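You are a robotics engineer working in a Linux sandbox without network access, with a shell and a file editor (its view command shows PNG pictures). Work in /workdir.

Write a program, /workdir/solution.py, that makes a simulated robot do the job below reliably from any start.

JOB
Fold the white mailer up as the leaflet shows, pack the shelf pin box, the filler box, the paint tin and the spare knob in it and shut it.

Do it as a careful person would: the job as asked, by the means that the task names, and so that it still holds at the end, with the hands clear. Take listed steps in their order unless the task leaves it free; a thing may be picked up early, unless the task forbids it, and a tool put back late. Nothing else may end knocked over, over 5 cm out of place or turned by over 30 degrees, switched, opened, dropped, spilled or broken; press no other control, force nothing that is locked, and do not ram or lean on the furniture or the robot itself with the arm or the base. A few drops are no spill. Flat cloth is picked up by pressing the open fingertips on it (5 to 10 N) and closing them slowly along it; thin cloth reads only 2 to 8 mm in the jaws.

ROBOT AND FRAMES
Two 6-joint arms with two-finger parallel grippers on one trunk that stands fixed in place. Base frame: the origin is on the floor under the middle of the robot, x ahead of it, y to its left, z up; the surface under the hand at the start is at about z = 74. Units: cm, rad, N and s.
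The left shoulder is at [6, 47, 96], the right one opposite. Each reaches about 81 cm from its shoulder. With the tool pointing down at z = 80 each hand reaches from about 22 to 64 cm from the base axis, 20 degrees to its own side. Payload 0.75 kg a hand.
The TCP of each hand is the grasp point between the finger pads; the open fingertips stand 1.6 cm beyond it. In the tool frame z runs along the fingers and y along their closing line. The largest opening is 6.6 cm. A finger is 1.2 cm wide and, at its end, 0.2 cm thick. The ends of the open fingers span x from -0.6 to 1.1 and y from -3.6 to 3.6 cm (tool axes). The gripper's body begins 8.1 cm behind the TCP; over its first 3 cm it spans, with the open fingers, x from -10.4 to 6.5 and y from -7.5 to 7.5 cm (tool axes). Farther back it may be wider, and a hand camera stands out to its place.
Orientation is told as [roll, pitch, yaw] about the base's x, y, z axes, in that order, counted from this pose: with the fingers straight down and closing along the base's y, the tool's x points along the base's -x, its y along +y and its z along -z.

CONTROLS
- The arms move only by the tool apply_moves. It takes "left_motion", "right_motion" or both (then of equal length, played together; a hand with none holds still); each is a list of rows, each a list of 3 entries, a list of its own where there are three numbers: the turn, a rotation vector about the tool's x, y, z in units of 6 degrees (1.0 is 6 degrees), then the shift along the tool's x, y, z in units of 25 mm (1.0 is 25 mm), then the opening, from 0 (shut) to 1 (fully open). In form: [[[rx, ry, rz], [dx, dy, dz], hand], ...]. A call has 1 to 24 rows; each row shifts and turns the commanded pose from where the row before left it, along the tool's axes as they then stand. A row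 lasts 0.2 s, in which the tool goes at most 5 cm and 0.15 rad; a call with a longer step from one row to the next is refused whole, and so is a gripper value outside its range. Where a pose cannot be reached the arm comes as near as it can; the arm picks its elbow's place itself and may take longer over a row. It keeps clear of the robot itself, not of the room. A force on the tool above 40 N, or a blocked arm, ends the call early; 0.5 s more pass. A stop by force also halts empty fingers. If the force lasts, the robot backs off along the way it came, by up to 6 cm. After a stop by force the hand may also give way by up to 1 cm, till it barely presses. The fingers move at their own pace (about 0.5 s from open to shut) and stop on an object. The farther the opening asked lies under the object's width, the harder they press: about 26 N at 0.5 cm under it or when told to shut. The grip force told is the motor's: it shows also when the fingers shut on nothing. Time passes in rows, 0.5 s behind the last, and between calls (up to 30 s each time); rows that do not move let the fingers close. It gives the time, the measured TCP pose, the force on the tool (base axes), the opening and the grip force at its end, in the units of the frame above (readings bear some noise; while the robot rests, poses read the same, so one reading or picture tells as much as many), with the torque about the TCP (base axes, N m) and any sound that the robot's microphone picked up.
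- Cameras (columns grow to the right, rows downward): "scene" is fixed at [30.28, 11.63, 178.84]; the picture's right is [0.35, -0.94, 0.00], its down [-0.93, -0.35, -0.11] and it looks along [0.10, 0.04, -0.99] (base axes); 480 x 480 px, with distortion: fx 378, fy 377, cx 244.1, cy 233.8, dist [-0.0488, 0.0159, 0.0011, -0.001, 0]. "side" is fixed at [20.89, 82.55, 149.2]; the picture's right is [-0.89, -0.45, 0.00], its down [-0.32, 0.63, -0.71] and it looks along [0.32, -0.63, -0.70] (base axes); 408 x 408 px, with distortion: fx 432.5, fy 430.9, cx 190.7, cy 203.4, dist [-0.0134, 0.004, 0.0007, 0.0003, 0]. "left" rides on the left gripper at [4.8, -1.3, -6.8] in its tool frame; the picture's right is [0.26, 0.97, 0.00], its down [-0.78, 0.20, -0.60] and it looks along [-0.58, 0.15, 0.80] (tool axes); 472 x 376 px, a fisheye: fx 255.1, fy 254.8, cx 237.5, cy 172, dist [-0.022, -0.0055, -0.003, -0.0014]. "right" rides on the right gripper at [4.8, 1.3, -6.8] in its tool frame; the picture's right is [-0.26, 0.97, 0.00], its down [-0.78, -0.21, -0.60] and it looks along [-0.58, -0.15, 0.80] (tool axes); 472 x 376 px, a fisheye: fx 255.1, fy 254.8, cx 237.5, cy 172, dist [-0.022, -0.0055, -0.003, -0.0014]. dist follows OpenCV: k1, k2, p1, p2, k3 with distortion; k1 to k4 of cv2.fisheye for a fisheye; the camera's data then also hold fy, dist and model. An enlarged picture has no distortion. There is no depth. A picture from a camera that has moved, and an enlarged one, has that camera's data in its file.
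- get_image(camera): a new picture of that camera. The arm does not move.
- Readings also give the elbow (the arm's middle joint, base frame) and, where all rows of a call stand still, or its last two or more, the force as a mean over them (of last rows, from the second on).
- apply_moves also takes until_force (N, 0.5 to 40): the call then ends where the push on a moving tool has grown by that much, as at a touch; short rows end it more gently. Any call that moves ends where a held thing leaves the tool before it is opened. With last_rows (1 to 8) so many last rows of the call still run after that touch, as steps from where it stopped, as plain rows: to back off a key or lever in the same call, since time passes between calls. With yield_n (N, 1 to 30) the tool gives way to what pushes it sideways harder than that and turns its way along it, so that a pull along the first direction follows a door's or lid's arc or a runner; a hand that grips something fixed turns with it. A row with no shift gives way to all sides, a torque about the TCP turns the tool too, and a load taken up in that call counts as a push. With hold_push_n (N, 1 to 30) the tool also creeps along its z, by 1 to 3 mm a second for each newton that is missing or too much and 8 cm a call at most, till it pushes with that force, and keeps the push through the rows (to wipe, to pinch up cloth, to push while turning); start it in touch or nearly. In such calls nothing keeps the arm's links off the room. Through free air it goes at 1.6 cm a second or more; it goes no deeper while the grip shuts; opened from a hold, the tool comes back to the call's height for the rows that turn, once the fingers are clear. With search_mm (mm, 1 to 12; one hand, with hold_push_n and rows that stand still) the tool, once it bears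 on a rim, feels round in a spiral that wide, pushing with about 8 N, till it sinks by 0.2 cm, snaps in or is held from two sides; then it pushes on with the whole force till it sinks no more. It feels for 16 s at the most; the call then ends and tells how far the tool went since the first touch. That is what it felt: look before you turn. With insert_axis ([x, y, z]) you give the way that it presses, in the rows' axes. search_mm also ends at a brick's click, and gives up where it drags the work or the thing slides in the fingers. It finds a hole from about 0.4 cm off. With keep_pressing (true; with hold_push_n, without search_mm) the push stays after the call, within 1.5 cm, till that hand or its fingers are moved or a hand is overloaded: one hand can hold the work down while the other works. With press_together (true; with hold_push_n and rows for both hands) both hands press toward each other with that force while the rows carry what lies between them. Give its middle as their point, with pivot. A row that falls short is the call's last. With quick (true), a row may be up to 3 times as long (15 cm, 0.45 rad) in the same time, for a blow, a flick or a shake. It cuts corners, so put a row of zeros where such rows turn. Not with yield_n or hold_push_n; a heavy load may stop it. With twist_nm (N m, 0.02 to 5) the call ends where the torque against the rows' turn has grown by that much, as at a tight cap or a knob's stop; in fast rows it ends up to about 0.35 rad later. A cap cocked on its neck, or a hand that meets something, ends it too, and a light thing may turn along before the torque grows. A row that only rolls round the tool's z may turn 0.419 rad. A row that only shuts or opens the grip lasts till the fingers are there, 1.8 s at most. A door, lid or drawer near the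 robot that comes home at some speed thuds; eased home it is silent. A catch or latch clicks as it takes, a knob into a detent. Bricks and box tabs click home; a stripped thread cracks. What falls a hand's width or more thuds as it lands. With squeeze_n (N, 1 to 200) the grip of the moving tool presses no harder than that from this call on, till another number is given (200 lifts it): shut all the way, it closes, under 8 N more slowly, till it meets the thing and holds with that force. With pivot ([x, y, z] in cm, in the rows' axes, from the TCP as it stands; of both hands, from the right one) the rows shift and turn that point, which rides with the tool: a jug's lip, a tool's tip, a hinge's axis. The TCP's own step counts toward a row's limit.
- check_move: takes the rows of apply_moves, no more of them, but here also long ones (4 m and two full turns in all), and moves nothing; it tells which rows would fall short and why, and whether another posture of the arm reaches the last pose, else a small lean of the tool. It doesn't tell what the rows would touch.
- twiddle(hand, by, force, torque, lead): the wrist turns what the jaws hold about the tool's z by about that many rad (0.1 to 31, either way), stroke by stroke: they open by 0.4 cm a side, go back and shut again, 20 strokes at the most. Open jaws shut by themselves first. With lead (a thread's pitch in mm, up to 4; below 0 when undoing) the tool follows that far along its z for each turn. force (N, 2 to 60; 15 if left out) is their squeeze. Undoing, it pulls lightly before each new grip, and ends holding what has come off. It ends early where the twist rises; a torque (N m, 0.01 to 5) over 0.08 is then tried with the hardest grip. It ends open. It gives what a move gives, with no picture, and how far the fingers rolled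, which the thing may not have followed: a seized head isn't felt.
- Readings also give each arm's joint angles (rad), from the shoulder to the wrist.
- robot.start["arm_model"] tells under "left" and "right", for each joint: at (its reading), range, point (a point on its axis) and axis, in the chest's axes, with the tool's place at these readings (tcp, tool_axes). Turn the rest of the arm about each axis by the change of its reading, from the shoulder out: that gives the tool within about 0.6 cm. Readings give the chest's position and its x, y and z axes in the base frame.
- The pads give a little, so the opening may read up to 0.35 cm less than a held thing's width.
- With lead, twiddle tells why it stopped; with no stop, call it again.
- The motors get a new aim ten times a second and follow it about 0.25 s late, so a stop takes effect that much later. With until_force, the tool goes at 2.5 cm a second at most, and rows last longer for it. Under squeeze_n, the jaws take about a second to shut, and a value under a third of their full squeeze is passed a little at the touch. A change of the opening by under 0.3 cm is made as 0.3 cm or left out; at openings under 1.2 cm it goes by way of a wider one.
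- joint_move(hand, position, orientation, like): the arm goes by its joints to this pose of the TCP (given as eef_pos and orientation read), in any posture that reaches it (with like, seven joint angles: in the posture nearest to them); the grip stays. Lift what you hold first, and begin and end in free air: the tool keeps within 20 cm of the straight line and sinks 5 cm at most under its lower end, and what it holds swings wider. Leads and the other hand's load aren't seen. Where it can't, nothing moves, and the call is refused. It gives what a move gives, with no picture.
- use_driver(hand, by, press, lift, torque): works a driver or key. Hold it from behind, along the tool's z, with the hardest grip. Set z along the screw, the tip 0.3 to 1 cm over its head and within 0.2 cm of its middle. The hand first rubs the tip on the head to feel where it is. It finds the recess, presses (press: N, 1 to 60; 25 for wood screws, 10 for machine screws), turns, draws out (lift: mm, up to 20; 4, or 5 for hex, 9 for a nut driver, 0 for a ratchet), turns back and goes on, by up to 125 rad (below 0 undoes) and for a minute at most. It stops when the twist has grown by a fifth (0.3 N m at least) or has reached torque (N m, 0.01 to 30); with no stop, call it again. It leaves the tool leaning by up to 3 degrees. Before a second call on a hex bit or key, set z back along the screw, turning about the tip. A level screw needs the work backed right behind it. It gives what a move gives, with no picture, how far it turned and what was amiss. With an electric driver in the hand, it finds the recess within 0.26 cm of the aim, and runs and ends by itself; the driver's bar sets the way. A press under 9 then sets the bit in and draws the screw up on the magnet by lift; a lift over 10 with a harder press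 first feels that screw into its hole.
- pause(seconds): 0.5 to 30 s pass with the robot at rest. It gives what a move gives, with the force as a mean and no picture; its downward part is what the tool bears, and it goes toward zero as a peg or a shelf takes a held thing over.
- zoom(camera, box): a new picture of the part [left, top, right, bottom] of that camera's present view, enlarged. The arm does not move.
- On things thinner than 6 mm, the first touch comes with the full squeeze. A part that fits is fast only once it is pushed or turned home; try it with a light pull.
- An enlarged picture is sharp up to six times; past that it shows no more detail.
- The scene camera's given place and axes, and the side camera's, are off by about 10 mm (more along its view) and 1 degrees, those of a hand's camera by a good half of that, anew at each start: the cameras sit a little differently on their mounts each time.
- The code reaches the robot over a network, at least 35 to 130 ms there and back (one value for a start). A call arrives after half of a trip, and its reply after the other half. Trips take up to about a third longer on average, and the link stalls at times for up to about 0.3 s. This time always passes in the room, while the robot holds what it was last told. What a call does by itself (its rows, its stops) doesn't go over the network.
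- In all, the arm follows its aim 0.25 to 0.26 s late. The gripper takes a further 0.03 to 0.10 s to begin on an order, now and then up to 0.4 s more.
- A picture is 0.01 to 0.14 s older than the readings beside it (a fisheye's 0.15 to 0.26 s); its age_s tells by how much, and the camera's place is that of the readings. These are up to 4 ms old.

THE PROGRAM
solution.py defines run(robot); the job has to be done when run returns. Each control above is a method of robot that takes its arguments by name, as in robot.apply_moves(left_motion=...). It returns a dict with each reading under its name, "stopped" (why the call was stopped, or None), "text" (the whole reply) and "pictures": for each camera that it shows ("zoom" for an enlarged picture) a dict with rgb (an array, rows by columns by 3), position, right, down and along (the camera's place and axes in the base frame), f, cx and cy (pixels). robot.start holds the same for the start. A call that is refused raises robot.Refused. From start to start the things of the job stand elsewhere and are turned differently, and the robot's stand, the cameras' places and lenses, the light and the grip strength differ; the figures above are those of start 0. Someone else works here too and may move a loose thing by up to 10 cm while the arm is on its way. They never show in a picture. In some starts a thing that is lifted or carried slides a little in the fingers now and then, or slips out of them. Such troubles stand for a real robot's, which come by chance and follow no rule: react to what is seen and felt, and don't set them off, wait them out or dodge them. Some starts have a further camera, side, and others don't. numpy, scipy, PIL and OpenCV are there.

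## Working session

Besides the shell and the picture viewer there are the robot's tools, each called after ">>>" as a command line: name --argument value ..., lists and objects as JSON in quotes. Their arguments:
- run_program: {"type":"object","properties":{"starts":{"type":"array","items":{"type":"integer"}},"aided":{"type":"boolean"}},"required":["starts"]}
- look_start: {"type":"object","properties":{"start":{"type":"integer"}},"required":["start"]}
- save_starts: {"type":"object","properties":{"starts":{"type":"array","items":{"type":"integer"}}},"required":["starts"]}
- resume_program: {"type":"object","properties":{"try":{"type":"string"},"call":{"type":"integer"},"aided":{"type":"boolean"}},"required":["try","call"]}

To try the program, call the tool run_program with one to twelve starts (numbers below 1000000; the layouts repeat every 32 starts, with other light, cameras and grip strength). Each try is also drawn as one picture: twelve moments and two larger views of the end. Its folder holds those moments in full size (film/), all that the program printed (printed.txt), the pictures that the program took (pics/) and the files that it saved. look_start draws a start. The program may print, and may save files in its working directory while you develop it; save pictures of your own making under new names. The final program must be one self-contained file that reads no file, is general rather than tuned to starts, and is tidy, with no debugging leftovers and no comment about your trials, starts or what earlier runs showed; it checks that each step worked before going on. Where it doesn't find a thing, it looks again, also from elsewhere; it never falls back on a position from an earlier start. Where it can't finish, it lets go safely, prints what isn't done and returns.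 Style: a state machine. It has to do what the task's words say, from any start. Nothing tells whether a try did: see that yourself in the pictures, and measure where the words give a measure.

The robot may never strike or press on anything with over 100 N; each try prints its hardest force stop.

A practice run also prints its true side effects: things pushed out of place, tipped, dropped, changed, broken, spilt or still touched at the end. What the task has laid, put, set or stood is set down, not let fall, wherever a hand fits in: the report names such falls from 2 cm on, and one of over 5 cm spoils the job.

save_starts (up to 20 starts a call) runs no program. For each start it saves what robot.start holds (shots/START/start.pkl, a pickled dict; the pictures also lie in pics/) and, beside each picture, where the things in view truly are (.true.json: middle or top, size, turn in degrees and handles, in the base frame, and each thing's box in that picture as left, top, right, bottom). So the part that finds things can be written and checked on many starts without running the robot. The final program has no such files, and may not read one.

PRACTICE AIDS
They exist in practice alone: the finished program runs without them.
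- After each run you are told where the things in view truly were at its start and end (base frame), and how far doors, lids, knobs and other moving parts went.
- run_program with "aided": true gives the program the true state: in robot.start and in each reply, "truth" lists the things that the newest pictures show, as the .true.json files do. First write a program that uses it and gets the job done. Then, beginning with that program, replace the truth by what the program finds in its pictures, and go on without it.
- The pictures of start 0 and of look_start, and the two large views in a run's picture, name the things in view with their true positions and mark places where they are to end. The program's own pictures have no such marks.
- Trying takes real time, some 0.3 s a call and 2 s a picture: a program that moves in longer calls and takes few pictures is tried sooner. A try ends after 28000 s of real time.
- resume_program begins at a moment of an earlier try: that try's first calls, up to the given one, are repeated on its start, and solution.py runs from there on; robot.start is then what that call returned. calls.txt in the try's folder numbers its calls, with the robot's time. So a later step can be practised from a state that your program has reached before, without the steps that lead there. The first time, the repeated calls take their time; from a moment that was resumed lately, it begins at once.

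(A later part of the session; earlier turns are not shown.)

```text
truly, at the start (base frame, cm): white mailer middle [42.7, 36.2, 74.1], turned -117.0 degrees; shelf pin box middle [41.2, 2.0, 75.4], turned 15.0 degrees; white mailer inside top [43.1, 36.0, 74.3], turned -117.0 degrees; filler box middle [48.9, 2.7, 75.3], turned 98.0 degrees; paint tin middle [43.0, -7.4, 75.5], turned 11.0 degrees; spare knob middle [50.5, -6.4, 75.5], turned 11.0 degrees; white mailer front wall middle [35.4, 40.0, 74.1], turned to 0.0 degrees (shut 90.0, open 0.0); white mailer right front ear middle [30.5, 30.3, 74.1], turned to -0.0 degrees (shut 90.0, open 0.0); white mailer right outer wall middle [37.3, 25.7, 74.1], turned to -0.0 degrees (shut 90.0, open 0.0); white mailer back wall middle [50.1, 32.3, 74.1], turned to -0.0 degrees (shut 90.0, open 0.0); white mailer right wall top middle [35.8, 22.9, 74.1], turned to 0.0 degrees (shut 90.0, open 0.0); white mailer left front ear middle [40.5, 49.6, 74.1], turned to -0.0 degrees (shut 90.0, open 0.0); white mailer left outer wall middle [48.1, 46.6, 74.1], turned to -0.0 degrees (shut 90.0, open 0.0); white mailer right back ear middle [45.0, 22.8, 74.1], turned to 0.0 degrees (shut 90.0, open 0.0); white mailer right inner wall middle [34.3, 20.0, 74.1], turned to 0.0 degrees (shut 90.0, open 0.0); white mailer left wall top middle [49.6, 49.5, 74.1], turned to 0.0 degrees (shut 90.0, open 0.0)
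truly, at the end (base frame, cm): white mailer middle [45.6, 22.6, 74.2], turned 141.0 degrees; shelf pin box middle [42.7, 25.0, 75.3], turned -130.0 degrees; white mailer inside top [45.3, 22.3, 74.3], turned 141.0 degrees; filler box middle [48.6, 19.7, 75.2], turned 49.0 degrees; paint tin middle [44.6, 19.8, 75.4], turned -32.0 degrees; spare knob middle [47.0, 22.6, 75.4], turned 105.0 degrees; white mailer right wall top middle [39.0, 28.0, 79.9], turned to 93.6 degrees (shut 90.0, open 0.0); white mailer right front ear middle [41.0, 30.4, 76.9], turned to 89.5 degrees (shut 90.0, open 0.0); white mailer right outer wall middle [38.8, 28.2, 77.1], turned to 89.5 degrees (shut 90.0, open 0.0); white mailer right lid wing middle [39.8, 27.3, 77.6], turned to 95.2 degrees (shut 90.0, open 0.0); white mailer right inner wall middle [39.3, 27.8, 77.1], turned to 85.7 degrees (shut 90.0, open 0.0); white mailer right back ear middle [37.1, 25.7, 76.9], turned to 89.5 degrees (shut 90.0, open 0.0); white mailer lid middle [45.6, 22.6, 79.7], turned to 91.2 degrees (shut 90.0, open 0.0); white mailer front wall middle [49.0, 26.8, 77.0], turned to 89.1 degrees (shut 90.0, open 0.0); white mailer tuck flap middle [48.9, 26.6, 76.9], turned to 88.4 degrees (shut 90.0, open 0.0); white mailer back wall middle [42.2, 18.5, 77.1], turned to 91.3 degrees (shut 90.0, open 0.0)
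truly, parts that move: white mailer front wall turns from 90 (shut) to 0 (open) degrees: 0 at the start, -0.2 to 140.1 on the way, 89.1 at the end; white mailer right front ear turns from 90 (shut) to 0 (open) degrees: -0 at the start, -10.4 to 155 on the way, 89.5 at the end; white mailer right outer wall turns from 90 (shut) to 0 (open) degrees: -0 at the start, -0.2 to 90.5 on the way, 89.5 at the end; white mailer back wall turns from 90 (shut) to 0 (open) degrees: -0 at the start, -0.2 to 138.2 on the way, 91.3 at the end; white mailer right wall top turns from 90 (shut) to 0 (open) degrees: 0 at the start, 0 to 99.4 on the way, 93.6 at the end; white mailer left front ear turns from 90 (shut) to 0 (open) degrees: -0 at the start, -9.1 to 154.1 on the way, 89.5 at the end; white mailer left outer wall turns from 90 (shut) to 0 (open) degrees: -0 at the start, -0.1 to 90.4 on the way, 89.6 at the end; white mailer right back ear turns from 90 (shut) to 0 (open) degrees: 0 at the start, -4.4 to 155.3 on the way, 89.5 at the end

start 115: the program ran to its end; ended at 1216 s after 688 calls; force stops 0; side effects: none; picture: runs/090_start115/film.png
truly, at the start (base frame, cm): white mailer middle [30.8, 18.2, 74.1], turned -98.0 degrees; shelf pin box middle [25.0, -10.2, 75.4], turned 6.0 degrees; white mailer inside top [31.2, 18.1, 74.3], turned -98.0 degrees; filler box middle [32.7, -10.7, 75.3], turned 89.0 degrees; paint tin middle [25.4, -19.8, 75.5], turned 2.0 degrees; spare knob middle [32.9, -19.9, 75.5], turned 2.0 degrees; shallow blue tray middle [28.9, -14.8, 74.7], turned 2.0 degrees; white mailer back wall middle [39.1, 17.1, 74.1], turned to -0.0 degrees (shut 90.0, open 0.0); white mailer left back ear middle [40.4, 27.9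, 74.1], turned to 0.0 degrees (shut 90.0, open 0.0); white mailer lid middle [47.1, 16.0, 74.1], turned to -0.0 degrees (shut 90.0, open 0.0); white mailer left outer wall middle [32.4, 29.8, 74.1], turned to -0.0 degrees (shut 90.0, open 0.0); white mailer right back ear middle [37.4, 6.3, 74.1], turned to 0.0 degrees (shut 90.0, open 0.0); white mailer right inner wall middle [28.4, 0.2, 74.1], turned to 0.0 degrees (shut 90.0, open 0.0); white mailer left lid wing middle [48.5, 25.7, 74.1], turned to 0.0 degrees (shut 90.0, open 0.0); white mailer front wall middle [22.6, 19.3, 74.1], turned to 0.0 degrees (shut 90.0, open 0.0); white mailer left wall top middle [32.8, 33.0, 74.1], turned to 0.0 degrees (shut 90.0, open 0.0)
truly, at the end (base frame, cm): white mailer middle [45.1, 12.7, 74.2], turned 144.0 degrees; shelf pin box middle [42.2, 14.2, 75.3], turned -126.0 degrees; white mailer inside top [44.8, 12.4, 74.3], turned 144.0 degrees; filler box middle [48.1, 9.8, 75.2], turned 53.0 degrees; paint tin middle [44.1, 10.1, 75.4], turned 91.0 degrees; spare knob middle [47.2, 13.9, 75.4], turned 119.0 degrees; white mailer right wall top middle [38.2, 17.7, 79.9], turned to 93.8 degrees (shut 90.0, open 0.0); white mailer right front ear middle [40.1, 20.2, 76.9], turned to 89.5 degrees (shut 90.0, open 0.0); shallow blue tray middle [29.8, -15.1, 74.7], turned 3.0 degrees; white mailer right outer wall middle [38.0, 17.9, 77.1], turned to 89.5 degrees (shut 90.0, open 0.0); white mailer right lid wing middle [38.8, 17.2, 77.6], turned to 89.4 degrees (shut 90.0, open 0.0); white mailer right inner wall middle [38.5, 17.5, 77.1], turned to 85.5 degrees (shut 90.0, open 0.0); white mailer right back ear middle [36.5, 15.4, 76.9], turned to 89.5 degrees (shut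 90.0, open 0.0); white mailer front wall middle [48.3, 17.1, 77.0], turned to 89.1 degrees (shut 90.0, open 0.0); white mailer tuck flap middle [48.1, 16.8, 76.9], turned to 88.3 degrees (shut 90.0, open 0.0); white mailer lid middle [45.1, 12.7, 79.7], turned to 91.2 degrees (shut 90.0, open 0.0)
truly, parts that move: white mailer back wall turns from 90 (shut) to 0 (open) degrees: -0 at the start, -0.3 to 138.9 on the way, 91.3 at the end; white mailer left back ear turns from 90 (shut) to 0 (open) degrees: 0 at the start, -7.8 to 144.7 on the way, 89.5 at the end; white mailer lid turns from 90 (shut) to 0 (open) degrees: -0 at the start, -4 to 91.3 on the way, 91.2 at the end; white mailer left outer wall turns from 90 (shut) to 0 (open) degrees: -0 at the start, -0.8 to 90.4 on the way, 89.5 at the end; white mailer right back ear turns from 90 (shut) to 0 (open) degrees: 0 at the start, -1.4 to 153.1 on the way, 89.5 at the end; white mailer right inner wall turns from 90 (shut) to 0 (open) degrees: 0 at the start, 0 to 100.6 on the way, 85.5 at the end; white mailer left lid wing turns from 90 (shut) to 0 (open) degrees: 0 at the start, 0 to 159.8 on the way, 93.5 at the end; white mailer front wall turns from 90 (shut) to 0 (open) degrees: 0 at the start, -0.1 to 140.9 on the way, 89.1 at the end

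start 117: the program ran to its end; ended at 1194 s after 685 calls; force stops 0; side effects: none; picture: runs/090_start117/film.png
truly, at the start (base frame, cm): white mailer middle [44.6, 22.9, 74.1], turned -69.0 degrees; shelf pin box middle [42.1, -17.6, 75.4], turned 28.0 degrees; white mailer inside top [45.0, 23.0, 74.3], turned -69.0 degrees; filler box middle [49.4, -15.2, 75.3], turned 111.0 degrees; paint tin middle [46.0, -26.4, 75.5], turned 24.0 degrees; spare knob middle [53.0, -23.7, 75.5], turned 24.0 degrees; shallow blue tray middle [47.4, -20.5, 74.7], turned 24.0 degrees; white mailer front wall middle [36.8, 20.0, 74.1], turned to 0.0 degrees (shut 90.0, open 0.0); white mailer right front ear middle [40.8, 9.8, 74.1], turned to -0.0 degrees (shut 90.0, open 0.0); white mailer left front ear middle [33.1, 30.2, 74.1], turned to -0.0 degrees (shut 90.0, open 0.0); white mailer right inner wall middle [51.0, 5.9, 74.1], turned to 0.0 degrees (shut 90.0, open 0.0); white mailer right outer wall middle [48.7, 11.9, 74.1], turned to -0.0 degrees (shut 90.0, open 0.0); white mailer right wall top middle [49.9, 8.8, 74.1], turned to 0.0 degrees (shut 90.0, open 0.0); white mailer left outer wall middle [40.4, 33.9, 74.1], turned to -0.0 degrees (shut 90.0, open 0.0); white mailer left wall top middle [39.3, 36.9, 74.1], turned to 0.0 degrees (shut 90.0, open 0.0); white mailer back wall middle [52.4, 25.8, 74.1], turned to -0.0 degrees (shut 90.0, open 0.0)
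truly, at the end (base frame, cm): white mailer middle [44.4, 12.2, 74.2], turned 136.0 degrees; shelf pin box middle [40.7, 14.0, 75.3], turned -133.0 degrees; white mailer inside top [44.1, 11.9, 74.3], turned 136.0 degrees; filler box middle [47.4, 8.7, 75.2], turned 45.0 degrees; paint tin middle [42.7, 9.4, 75.4], turned -74.0 degrees; spare knob middle [46.3, 12.1, 75.4], turned 87.0 degrees; white mailer right wall top middle [38.2, 18.1, 79.9], turned to 92.9 degrees (shut 90.0, open 0.0); white mailer right front ear middle [40.3, 20.3, 76.9], turned to 89.5 degrees (shut 90.0, open 0.0); shallow blue tray middle [48.2, -20.8, 74.7], turned 24.0 degrees; white mailer right outer wall middle [38.0, 18.4, 77.1], turned to 89.5 degrees (shut 90.0, open 0.0); white mailer right lid wing middle [38.8, 17.4, 77.6], turned to 93.8 degrees (shut 90.0, open 0.0); white mailer right inner wall middle [38.5, 17.9, 77.1], turned to 86.4 degrees (shut 90.0, open 0.0); white mailer right back ear middle [36.1, 16.0, 76.9], turned to 89.5 degrees (shut 90.0, open 0.0); white mailer front wall middle [48.1, 16.2, 77.0], turned to 89.2 degrees (shut 90.0, open 0.0); white mailer tuck flap middle [47.9, 15.9, 76.9], turned to 88.2 degrees (shut 90.0, open 0.0); white mailer lid middle [44.3, 12.2, 79.7], turned to 91.3 degrees (shut 90.0, open 0.0)
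truly, parts that move: white mailer front wall turns from 90 (shut) to 0 (open) degrees: 0 at the start, 0 to 138 on the way, 89.2 at the end; white mailer right front ear turns from 90 (shut) to 0 (open) degrees: -0 at the start, -6.1 to 152 on the way, 89.5 at the end; white mailer left front ear turns from 90 (shut) to 0 (open) degrees: -0 at the start, -3.8 to 153.6 on the way, 89.5 at the end; white mailer right inner wall turns from 90 (shut) to 0 (open) degrees: 0 at the start, 0 to 102.9 on the way, 86.4 at the end; white mailer right outer wall turns from 90 (shut) to 0 (open) degrees: -0 at the start, -0 to 90.5 on the way, 89.5 at the end; white mailer right wall top turns from 90 (shut) to 0 (open) degrees: 0 at the start, -0.1 to 99.1 on the way, 92.9 at the end; white mailer left outer wall turns from 90 (shut) to 0 (open) degrees: -0 at the start, -0 to 90.4 on the way, 89.6 at the end; white mailer left wall top turns from 90 (shut) to 0 (open) degrees: 0 at the start, -0.1 to 99.5 on the way, 95.1 at the end

start 118: the program ran to its end; ended at 1281 s after 772 calls; force stops 1, the hardest at 46 N; side effects: none; picture: runs/090_start118/film.png
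truly, at the start (base frame, cm): white mailer middle [41.3, 24.6, 74.1], turned -92.0 degrees; shelf pin box middle [42.0, -19.9, 75.4], turned -147.0 degrees; white mailer inside top [41.7, 24.6, 74.3], turned -92.0 degrees; filler box middle [34.9, -22.9, 75.3], turned -64.0 degrees; paint tin middle [37.3, -11.5, 75.5], turned -151.0 degrees; spare knob middle [30.5, -14.8, 75.5], turned -151.0 degrees; shallow blue tray middle [36.4, -17.5, 74.7], turned -151.0 degrees; white mailer right front ear middle [32.7, 14.1, 74.1], turned to -0.0 degrees (shut 90.0, open 0.0); white mailer front wall middle [33.0, 24.9, 74.1], turned to 0.0 degrees (shut 90.0, open 0.0); white mailer right outer wall middle [40.8, 12.9, 74.1], turned to -0.0 degrees (shut 90.0, open 0.0); white mailer right wall top middle [40.7, 9.6, 74.1], turned to 0.0 degrees (shut 90.0, open 0.0); white mailer right inner wall middle [40.6, 6.5, 74.1], turned to 0.0 degrees (shut 90.0, open 0.0); white mailer right back ear middle [49.0, 13.5, 74.1], turned to 0.0 degrees (shut 90.0, open 0.0); white mailer back wall middle [49.6, 24.3, 74.1], turned to -0.0 degrees (shut 90.0, open 0.0); white mailer left front ear middle [33.6, 35.8, 74.1], turned to -0.0 degrees (shut 90.0, open 0.0); white mailer left outer wall middle [41.7, 36.4, 74.1], turned to -0.0 degrees (shut 90.0, open 0.0)
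truly, at the end (base frame, cm): white mailer middle [38.8, 7.0, 74.1], turned 142.0 degrees; shelf pin box middle [35.1, 9.5, 75.3], turned -127.0 degrees; white mailer inside top [38.5, 6.7, 74.3], turned 142.0 degrees; filler box middle [43.4, 4.1, 75.2], turned 50.0 degrees; paint tin middle [37.9, 5.2, 75.4], turned 148.0 degrees; spare knob middle [41.0, 8.0, 75.4], turned 167.0 degrees; shallow blue tray middle [35.7, -18.2, 74.7], turned -148.0 degrees; white mailer tuck flap middle [42.3, 11.5, 85.3], turned to 50.9 degrees (shut 90.0, open 0.0); white mailer right lid wing middle [32.8, 11.9, 81.3], turned to 90.2 degrees (shut 90.0, open 0.0); white mailer right front ear middle [33.8, 14.5, 76.9], turned to 89.5 degrees (shut 90.0, open 0.0); white mailer right wall top middle [32.0, 12.2, 79.9], turned to 92.7 degrees (shut 90.0, open 0.0)
truly, parts that move: white mailer right front ear turns from 90 (shut) to 0 (open) degrees: -0 at the start, -5.4 to 155 on the way, 89.5 at the end; white mailer front wall turns from 90 (shut) to 0 (open) degrees: 0 at the start, -0.1 to 137.8 on the way, 90.9 at the end; white mailer right outer wall turns from 90 (shut) to 0 (open) degrees: -0 at the start, -0.2 to 90.4 on the way, 89.5 at the end; white mailer right wall top turns from 90 (shut) to 0 (open) degrees: 0 at the start, -0.8 to 99.6 on the way, 92.7 at the end; white mailer right inner wall turns from 90 (shut) to 0 (open) degrees: 0 at the start, 0 to 99.8 on the way, 86.6 at the end; white mailer right back ear turns from 90 (shut) to 0 (open) degrees: 0 at the start, -6.7 to 151.8 on the way, 89.5 at the end; white mailer back wall turns from 90 (shut) to 0 (open) degrees: -0 at the start, -0.3 to 137.9 on the way, 91.2 at the end; white mailer left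 front ear turns from 90 (shut) to 0 (open) degrees: -0 at the start, -3.5 to 156.8 on the way, 89.5 at the end

start 119: the program ran to its end; ended at 1261 s after 719 calls; force stops 0; side effects: none; picture: runs/090_start119/film.png
truly, at the start (base frame, cm): white mailer middle [38.9, 35.2, 74.1], turned -96.0 degrees; shelf pin box middle [39.4, -1.4, 75.4], turned -50.0 degrees; white mailer inside top [39.3, 35.1, 74.3], turned -96.0 degrees; filler box middle [43.3, -8.0, 75.3], turned 33.0 degrees; paint tin middle [31.6, -7.1, 75.5], turned -54.0 degrees; spare knob middle [35.8, -13.3, 75.5], turned -54.0 degrees; shallow blue tray middle [37.7, -7.2, 74.7], turned -54.0 degrees; white mailer right front ear middle [29.6, 25.3, 74.1], turned to -0.0 degrees (shut 90.0, open 0.0); white mailer right outer wall middle [37.6, 23.5, 74.1], turned to -0.0 degrees (shut 90.0, open 0.0); white mailer right wall top middle [37.2, 20.3, 74.1], turned to 0.0 degrees (shut 90.0, open 0.0); white mailer right inner wall middle [36.9, 17.1, 74.1], turned to 0.0 degrees (shut 90.0, open 0.0); white mailer front wall middle [30.6, 36.1, 74.1], turned to 0.0 degrees (shut 90.0, open 0.0); white mailer right back ear middle [45.8, 23.5, 74.1], turned to 0.0 degrees (shut 90.0, open 0.0); white mailer back wall middle [47.1, 34.3, 74.1], turned to -0.0 degrees (shut 90.0, open 0.0); white mailer left front ear middle [31.9, 46.8, 74.1], turned to -0.0 degrees (shut 90.0, open 0.0); white mailer right lid wing middle [54.2, 23.6, 74.1], turned to 0.0 degrees (shut 90.0, open 0.0)
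truly, at the end (base frame, cm): white mailer middle [44.9, 17.4, 74.2], turned 140.0 degrees; shelf pin box middle [40.7, 19.1, 75.3], turned -130.0 degrees; white mailer inside top [44.7, 17.1, 74.3], turned 140.0 degrees; filler box middle [47.8, 13.6, 75.2], turned -131.0 degrees; paint tin middle [43.8, 14.4, 75.4], turned -87.0 degrees; spare knob middle [46.0, 17.7, 75.4], turned -64.0 degrees; white mailer right wall top middle [38.4, 22.8, 79.9], turned to 94.3 degrees (shut 90.0, open 0.0); white mailer right front ear middle [40.4, 25.2, 76.9], turned to 89.5 degrees (shut 90.0, open 0.0); white mailer right outer wall middle [38.2, 23.1, 77.1], turned to 89.6 degrees (shut 90.0, open 0.0); white mailer right lid wing middle [39.1, 22.2, 77.6], turned to 93.7 degrees (shut 90.0, open 0.0); white mailer right inner wall middle [38.7, 22.6, 77.1], turned to 84.9 degrees (shut 90.0, open 0.0); white mailer right back ear middle [36.5, 20.6, 76.9], turned to 89.7 degrees (shut 90.0, open 0.0); white mailer front wall middle [48.4, 21.5, 77.0], turned to 89.2 degrees (shut 90.0, open 0.0); white mailer tuck flap middle [48.2, 21.3, 76.9], turned to 88.3 degrees (shut 90.0, open 0.0); white mailer lid middle [44.9, 17.3, 79.7], turned to 91.3 degrees (shut 90.0, open 0.0); white mailer back wall middle [41.5, 13.3, 77.1], turned to 91.2 degrees (shut 90.0, open 0.0)
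truly, parts that move: white mailer right front ear turns from 90 (shut) to 0 (open) degrees: -0 at the start, -10.4 to 154.9 on the way, 89.5 at the end; white mailer right outer wall turns from 90 (shut) to 0 (open) degrees: -0 at the start, -0 to 90.5 on the way, 89.6 at the end; white mailer right wall top turns from 90 (shut) to 0 (open) degrees: 0 at the start, -0.5 to 99.1 on the way, 94.3 at the end; white mailer right inner wall turns from 90 (shut) to 0 (open) degrees: 0 at the start, -0.3 to 102.6 on the way, 84.9 at the end; white mailer front wall turns from 90 (shut) to 0 (open) degrees: 0 at the start, 0 to 140.1 on the way, 89.2 at the end; white mailer right back ear turns from 90 (shut) to 0 (open) degrees: 0 at the start, -5.3 to 161.1 on the way, 89.7 at the end; white mailer back wall turns from 90 (shut) to 0 (open) degrees: -0 at the start, -0.2 to 138.3 on the way, 91.2 at the end; white mailer left front ear turns from 90 (shut) to 0 (open) degrees: -0 at the start, -9.1 to 154.3 on the way, 89.5 at the end

start 120: the program ran to its end; ended at 1250 s after 715 calls; force stops 0; side effects: none; picture: runs/090_start120/film.png
truly, at the start (base frame, cm): white mailer middle [41.7, 33.4, 74.1], turned -77.0 degrees; shelf pin box middle [37.6, -11.2, 75.4], turned 40.0 degrees; white mailer inside top [42.1, 33.5, 74.3], turned -77.0 degrees; filler box middle [44.3, -7.3, 75.3], turned 123.0 degrees; paint tin middle [43.3, -19.0, 75.5], turned 36.0 degrees; spare knob middle [49.6, -14.9, 75.5], turned 36.0 degrees; white mailer right front ear middle [36.1, 21.0, 74.1], turned to -0.0 degrees (shut 90.0, open 0.0); white mailer right outer wall middle [44.3, 21.9, 74.1], turned to -0.0 degrees (shut 90.0, open 0.0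); white mailer right wall top middle [45.0, 18.8, 74.1], turned to 0.0 degrees (shut 90.0, open 0.0); white mailer right inner wall middle [45.7, 15.7, 74.1], turned to 0.0 degrees (shut 90.0, open 0.0); white mailer front wall middle [33.6, 31.6, 74.1], turned to 0.0 degrees (shut 90.0, open 0.0); shallow blue tray middle [43.4, -12.9, 74.7], turned 36.0 degrees; white mailer right back ear middle [52.0, 24.6, 74.1], turned to 0.0 degrees (shut 90.0, open 0.0); white mailer back wall middle [49.8, 35.2, 74.1], turned to -0.0 degrees (shut 90.0, open 0.0); white mailer left front ear middle [31.4, 42.2, 74.1], turned to -0.0 degrees (shut 90.0, open 0.0); white mailer right lid wing middle [60.0, 27.4, 74.1], turned to 0.0 degrees (shut 90.0, open 0.0)
truly, at the end (base frame, cm): white mailer middle [44.6, 13.6, 74.1], turned 137.0 degrees; shelf pin box middle [41.8, 15.7, 75.3], turned -132.0 degrees; white mailer inside top [44.3, 13.3, 74.3], turned 137.0 degrees; filler box middle [47.2, 10.0, 75.2], turned 47.0 degrees; paint tin middle [42.9, 11.0, 75.4], turned 32.0 degrees; spare knob middle [46.8, 13.7, 75.4], turned 69.0 degrees; white mailer right wall top middle [38.3, 19.3, 79.9], turned to 93.2 degrees (shut 90.0, open 0.0); white mailer right front ear middle [40.4, 21.6, 76.9], turned to 89.6 degrees (shut 90.0, open 0.0); white mailer right outer wall middle [38.1, 19.6, 77.1], turned to 89.5 degrees (shut 90.0, open 0.0); white mailer right inner wall middle [38.6, 19.1, 77.1], turned to 86.1 degrees (shut 90.0, open 0.0); white mailer right lid wing middle [39.1, 18.4, 77.6], turned to 100.5 degrees (shut 90.0, open 0.0); white mailer right back ear middle [36.3, 17.1, 76.9], turned to 89.5 degrees (shut 90.0, open 0.0); shallow blue tray middle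 [43.8, -12.6, 74.7], turned 37.0 degrees; white mailer front wall middle [48.3, 17.5, 77.0], turned to 89.3 degrees (shut 90.0, open 0.0); white mailer tuck flap middle [48.1, 17.3, 76.9], turned to 88.1 degrees (shut 90.0, open 0.0); white mailer lid middle [44.5, 13.5, 79.7], turned to 91.5 degrees (shut 90.0, open 0.0)
truly, parts that move: white mailer right front ear turns from 90 (shut) to 0 (open) degrees: -0 at the start, -11.9 to 158.8 on the way, 89.6 at the end; white mailer right outer wall turns from 90 (shut) to 0 (open) degrees: -0 at the start, -0.1 to 90.5 on the way, 89.5 at the end; white mailer right wall top turns from 90 (shut) to 0 (open) degrees: 0 at the start, -0.5 to 99.4 on the way, 93.2 at the end; white mailer right inner wall turns from 90 (shut) to 0 (open) degrees: 0 at the start, -0.3 to 109 on the way, 86.1 at the end; white mailer front wall turns from 90 (shut) to 0 (open) degrees: 0 at the start, 0 to 140.9 on the way, 89.3 at the end; white mailer right back ear turns from 90 (shut) to 0 (open) degrees: 0 at the start, -6.4 to 155.5 on the way, 89.5 at the end; white mailer back wall turns from 90 (shut) to 0 (open) degrees: -0 at the start, -0.2 to 138.4 on the way, 91.1 at the end; white mailer left front ear turns from 90 (shut) to 0 (open) degrees: -0 at the start, -12.3 to 149.4 on the way, 89.5 at the end
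```

```bash
cd /workdir && tail -60 runs/090_start118/log.txt && ls runs/090_start118 && grep Trouble runs/090*/log.txt; wc -l src/*.py
```

```text
  TEXT 657 stopped in row 14 (left hand): the force on the tool passed its limit at 46 N (the readings are from after the stop); the commanded pose is now the measured one
Trouble while shutting the lid: stopped in row 14 (left hand): the force on the tool passed its limit at 46 N (the readings are from after the stop); the commanded pose is now the measured one
   at play < follow < trace < trace < shut < shut_lid < step Trouble
  trouble@658 gap 6.58 Fz -0 TRUE [45.7, 14.6, 74.1] 141 L=62 T=71 wL=91 wR=90
STATE shut_lid t=1132 n=658 cpu=69 wall=1318
  look664l  0.78/130 est [45.8 14.7] 141  TRUE [45.9, 15.1, 74.1] 140 L=41 T=64 wL=91? wR=90
  look667l  0.79/118 est [45.9 14.8] 141  TRUE [45.9, 15.1, 74.1] 140 L=41 T=64 wL=91? wR=90
 stroke  {} w1 m0.38
  look671l  0.75/75 est [45.8 14.9] 140  TRUE [45.9, 15.1, 74.1] 140 L=41 T=64 wL=91 wR=90
  shut 42/68@673 gap 6.29 Fz -2 TRUE [45.9, 15.1, 74.1] 140 L=41 T=64 wL=91 wR=90
  shut 42/107@675 gap 4.44 Fz 2 TRUE [45.1, 14.2, 74.1] 140 L=51 T=75 wL=91 wR=90
  shut 56/124@677 gap 3.74 Fz 3 TRUE [44.7, 13.6, 74.1] 141 L=65 T=74 wL=91 wR=90
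  shut 75/124@679 gap 3.74 Fz 4 TRUE [44.6, 13.5, 74.1] 141 L=79 T=74 wL=91 wR=90
  shut 90/90@681 gap 6.61 Fz 12 TRUE [44.8, 13.5, 74.1] 140 L=86 T=50 wL=91 wR=90
  pressed@683 gap 6.58 Fz 21 TRUE [44.8, 13.5, 74.1] 140 L=87 T=39 wL=91 wR=90
  look687l  0.74/137 est [44.8 13.6] 141  TRUE [44.6, 13.9, 74.1] 140 L=51 T=51 wL=91 wR=90
STATE shut_lid t=1171 n=687 cpu=78 wall=1378
 stroke  {} w1 m0.37
  look691l  0.75/76 est [44.6 13.7] 141  TRUE [44.6, 13.9, 74.1] 140 L=51 T=51 wL=91 wR=90
  shut 50/56@693 gap 6.61 Fz -3 TRUE [44.6, 13.9, 74.1] 140 L=51 T=51 wL=91 wR=90
  shut 48/96@695 gap 5.16 Fz 2 TRUE [44.1, 13.3, 74.1] 141 L=58 T=69 wL=91 wR=90
  shut 56/124@697 gap 3.62 Fz 3 TRUE [43.4, 12.2, 74.1] 142 L=68 T=69 wL=91 wR=90
  shut 75/124@700 gap 3.62 Fz 4 TRUE [43.3, 12.0, 74.1] 142 L=78 T=69 wL=91 wR=90
  shut 90/90@702 gap 6.61 Fz 10 TRUE [43.4, 11.9, 74.1] 142 L=86 T=51 wL=91 wR=90
  pressed@704 gap 6.58 Fz 22 TRUE [43.4, 11.9, 74.1] 142 L=87 T=40 wL=91 wR=90
  look708l  0.74/103 est [43.4 12.1] 142  TRUE [43.2, 12.2, 74.1] 142 L=52 T=51 wL=91? wR=90
STATE shut_lid t=1197 n=708 cpu=80 wall=1423
 stroke  {} w1 m0.36
  look712l  0.83/80 est [43.2 12.1] 142  TRUE [43.2, 12.2, 74.1] 142 L=52 T=51 wL=91 wR=90
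  shut 51/56@714 gap 6.61 Fz -2 TRUE [43.2, 12.2, 74.1] 142 L=54 T=52 wL=91 wR=90
  shut 48/96@716 gap 4.87 Fz 4 TRUE [42.8, 11.5, 74.1] 141 L=57 T=69 wL=91 wR=90
  shut 56/124@718 gap 3.74 Fz 2 TRUE [41.6, 10.4, 74.1] 142 L=67 T=69 wL=91 wR=90
  shut 75/124@720 gap 3.74 Fz 3 TRUE [41.6, 10.4, 74.1] 142 L=81 T=68 wL=91 wR=90
  shut 90/90@722 gap 6.61 Fz 13 TRUE [41.6, 10.4, 74.1] 142 L=86 T=48 wL=91 wR=90
  pressed@724 gap 6.61 Fz 21 TRUE [41.6, 10.4, 74.1] 142 L=87 T=38 wL=91 wR=90
  look728l  0.73/90 est [41.6 10.6] 142  TRUE [41.5, 10.5, 74.1] 142 L=53 T=51 wL=91 wR=90
STATE shut_lid t=1224 n=728 cpu=83 wall=1470
 stroke  {} w1 m0.39
  look731l  0.83/80 est [41.4 10.5] 142  TRUE [41.5, 10.5, 74.1] 142 L=53 T=51 wL=91 wR=90
  shut 52/56@733 gap 6.61 Fz -2 TRUE [41.5, 10.5, 74.1] 142 L=55 T=52 wL=91 wR=90
  shut 48/96@735 gap 5.05 Fz -1 TRUE [41.1, 10.0, 74.1] 143 L=58 T=68 wL=91 wR=90
  shut 56/124@737 gap 3.65 Fz 3 TRUE [40.3, 8.8, 74.1] 143 L=68 T=69 wL=91 wR=90
  shut 75/124@739 gap 3.65 Fz 3 TRUE [40.2, 8.8, 74.1] 143 L=81 T=68 wL=91 wR=90
  shut 90/90@741 gap 6.58 Fz 12 TRUE [40.2, 8.7, 74.1] 143 L=86 T=47 wL=91 wR=90
  pressed@743 gap 6.55 Fz 27 TRUE [40.2, 8.7, 74.1] 143 L=87 T=34 wL=91 wR=90
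  look747l  0.74/118 est [40.3  8.8] 143  TRUE [40.2, 8.8, 74.1] 143 L=53 T=51 wL=91 wR=90
STATE shut_lid t=1248 n=747 cpu=86 wall=1507
 stroke  {} w1 m0.41
  look750l  0.82/79 est [40.1  8.8] 143  TRUE [40.2, 8.8, 74.1] 143 L=53 T=51 wL=91 wR=90
  shut 52/57@752 gap 6.58 Fz -3 TRUE [40.2, 8.8, 74.1] 143 L=55 T=51 wL=91 wR=90
  shut 48/96@754 gap 4.93 Fz -1 TRUE [39.8, 8.3, 74.1] 143 L=59 T=68 wL=91 wR=90
  shut 56/124@757 gap 3.60 Fz 3 TRUE [38.8, 7.0, 74.1] 142 L=68 T=68 wL=91 wR=90
  shut 75/124@759 gap 3.57 Fz 4 TRUE [38.8, 6.9, 74.1] 142 L=82 T=68 wL=91 wR=90
  shut 90/90@761 gap 6.61 Fz 11 TRUE [38.8, 6.9, 74.1] 142 L=86 T=47 wL=91 wR=90
  pressed@763 gap 6.61 Fz 24 TRUE [38.8, 6.9, 74.1] 142 L=87 T=34 wL=91 wR=90
  look767l  0.81/122 est [38.8  7.1] 142  TRUE [38.8, 7.0, 74.1] 142 L=54 T=51 wL=91 wR=90
STATE shut_lid t=1273 n=767 cpu=88 wall=1545
Giving up after too many tries (lid). Not done: shutting the lid; pressing the sides home.
  end@772 gap 6.61 Fz 4 TRUE [38.8, 7.0, 74.1] 142 L=54? T=51 wL=91? wR=90
END t=1281 cpu=88 wall=1550
calls.txt
film
film.png
items.pkl
log.txt
looks.pkl
m.png
m1.png
m2.png
m3.png
m4.png
pics
printed.txt
solution.py
states.pkl
runs/090_start105/log.txt:Trouble while closing the sides: the mailer is not where it was expected
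runs/090_start108/log.txt:Trouble while packing the things: the shelf pin box is not between the fingers
runs/090_start108/log.txt:   at take < pack < pack_things < step Trouble
runs/090_start118/log.txt:Trouble while shutting the lid: stopped in row 14 (left hand): the force on the tool passed its limit at 46 N (the readings are from after the stop); the commanded pose is now the measured one
runs/090_start118/log.txt:   at play < follow < trace < trace < shut < shut_lid < step Trouble
   223 src/10_kin.py
   142 src/20_model.py
   308 src/30_vision.py
   318 src/40_arm.py
   110 src/45_room.py
   126 src/50_plan.py
   458 src/60_hands.py
   246 src/70_fold.py
   358 src/75_pack.py
    92 src/78_lid.py
   214 src/80_job.py
  2595 total
```

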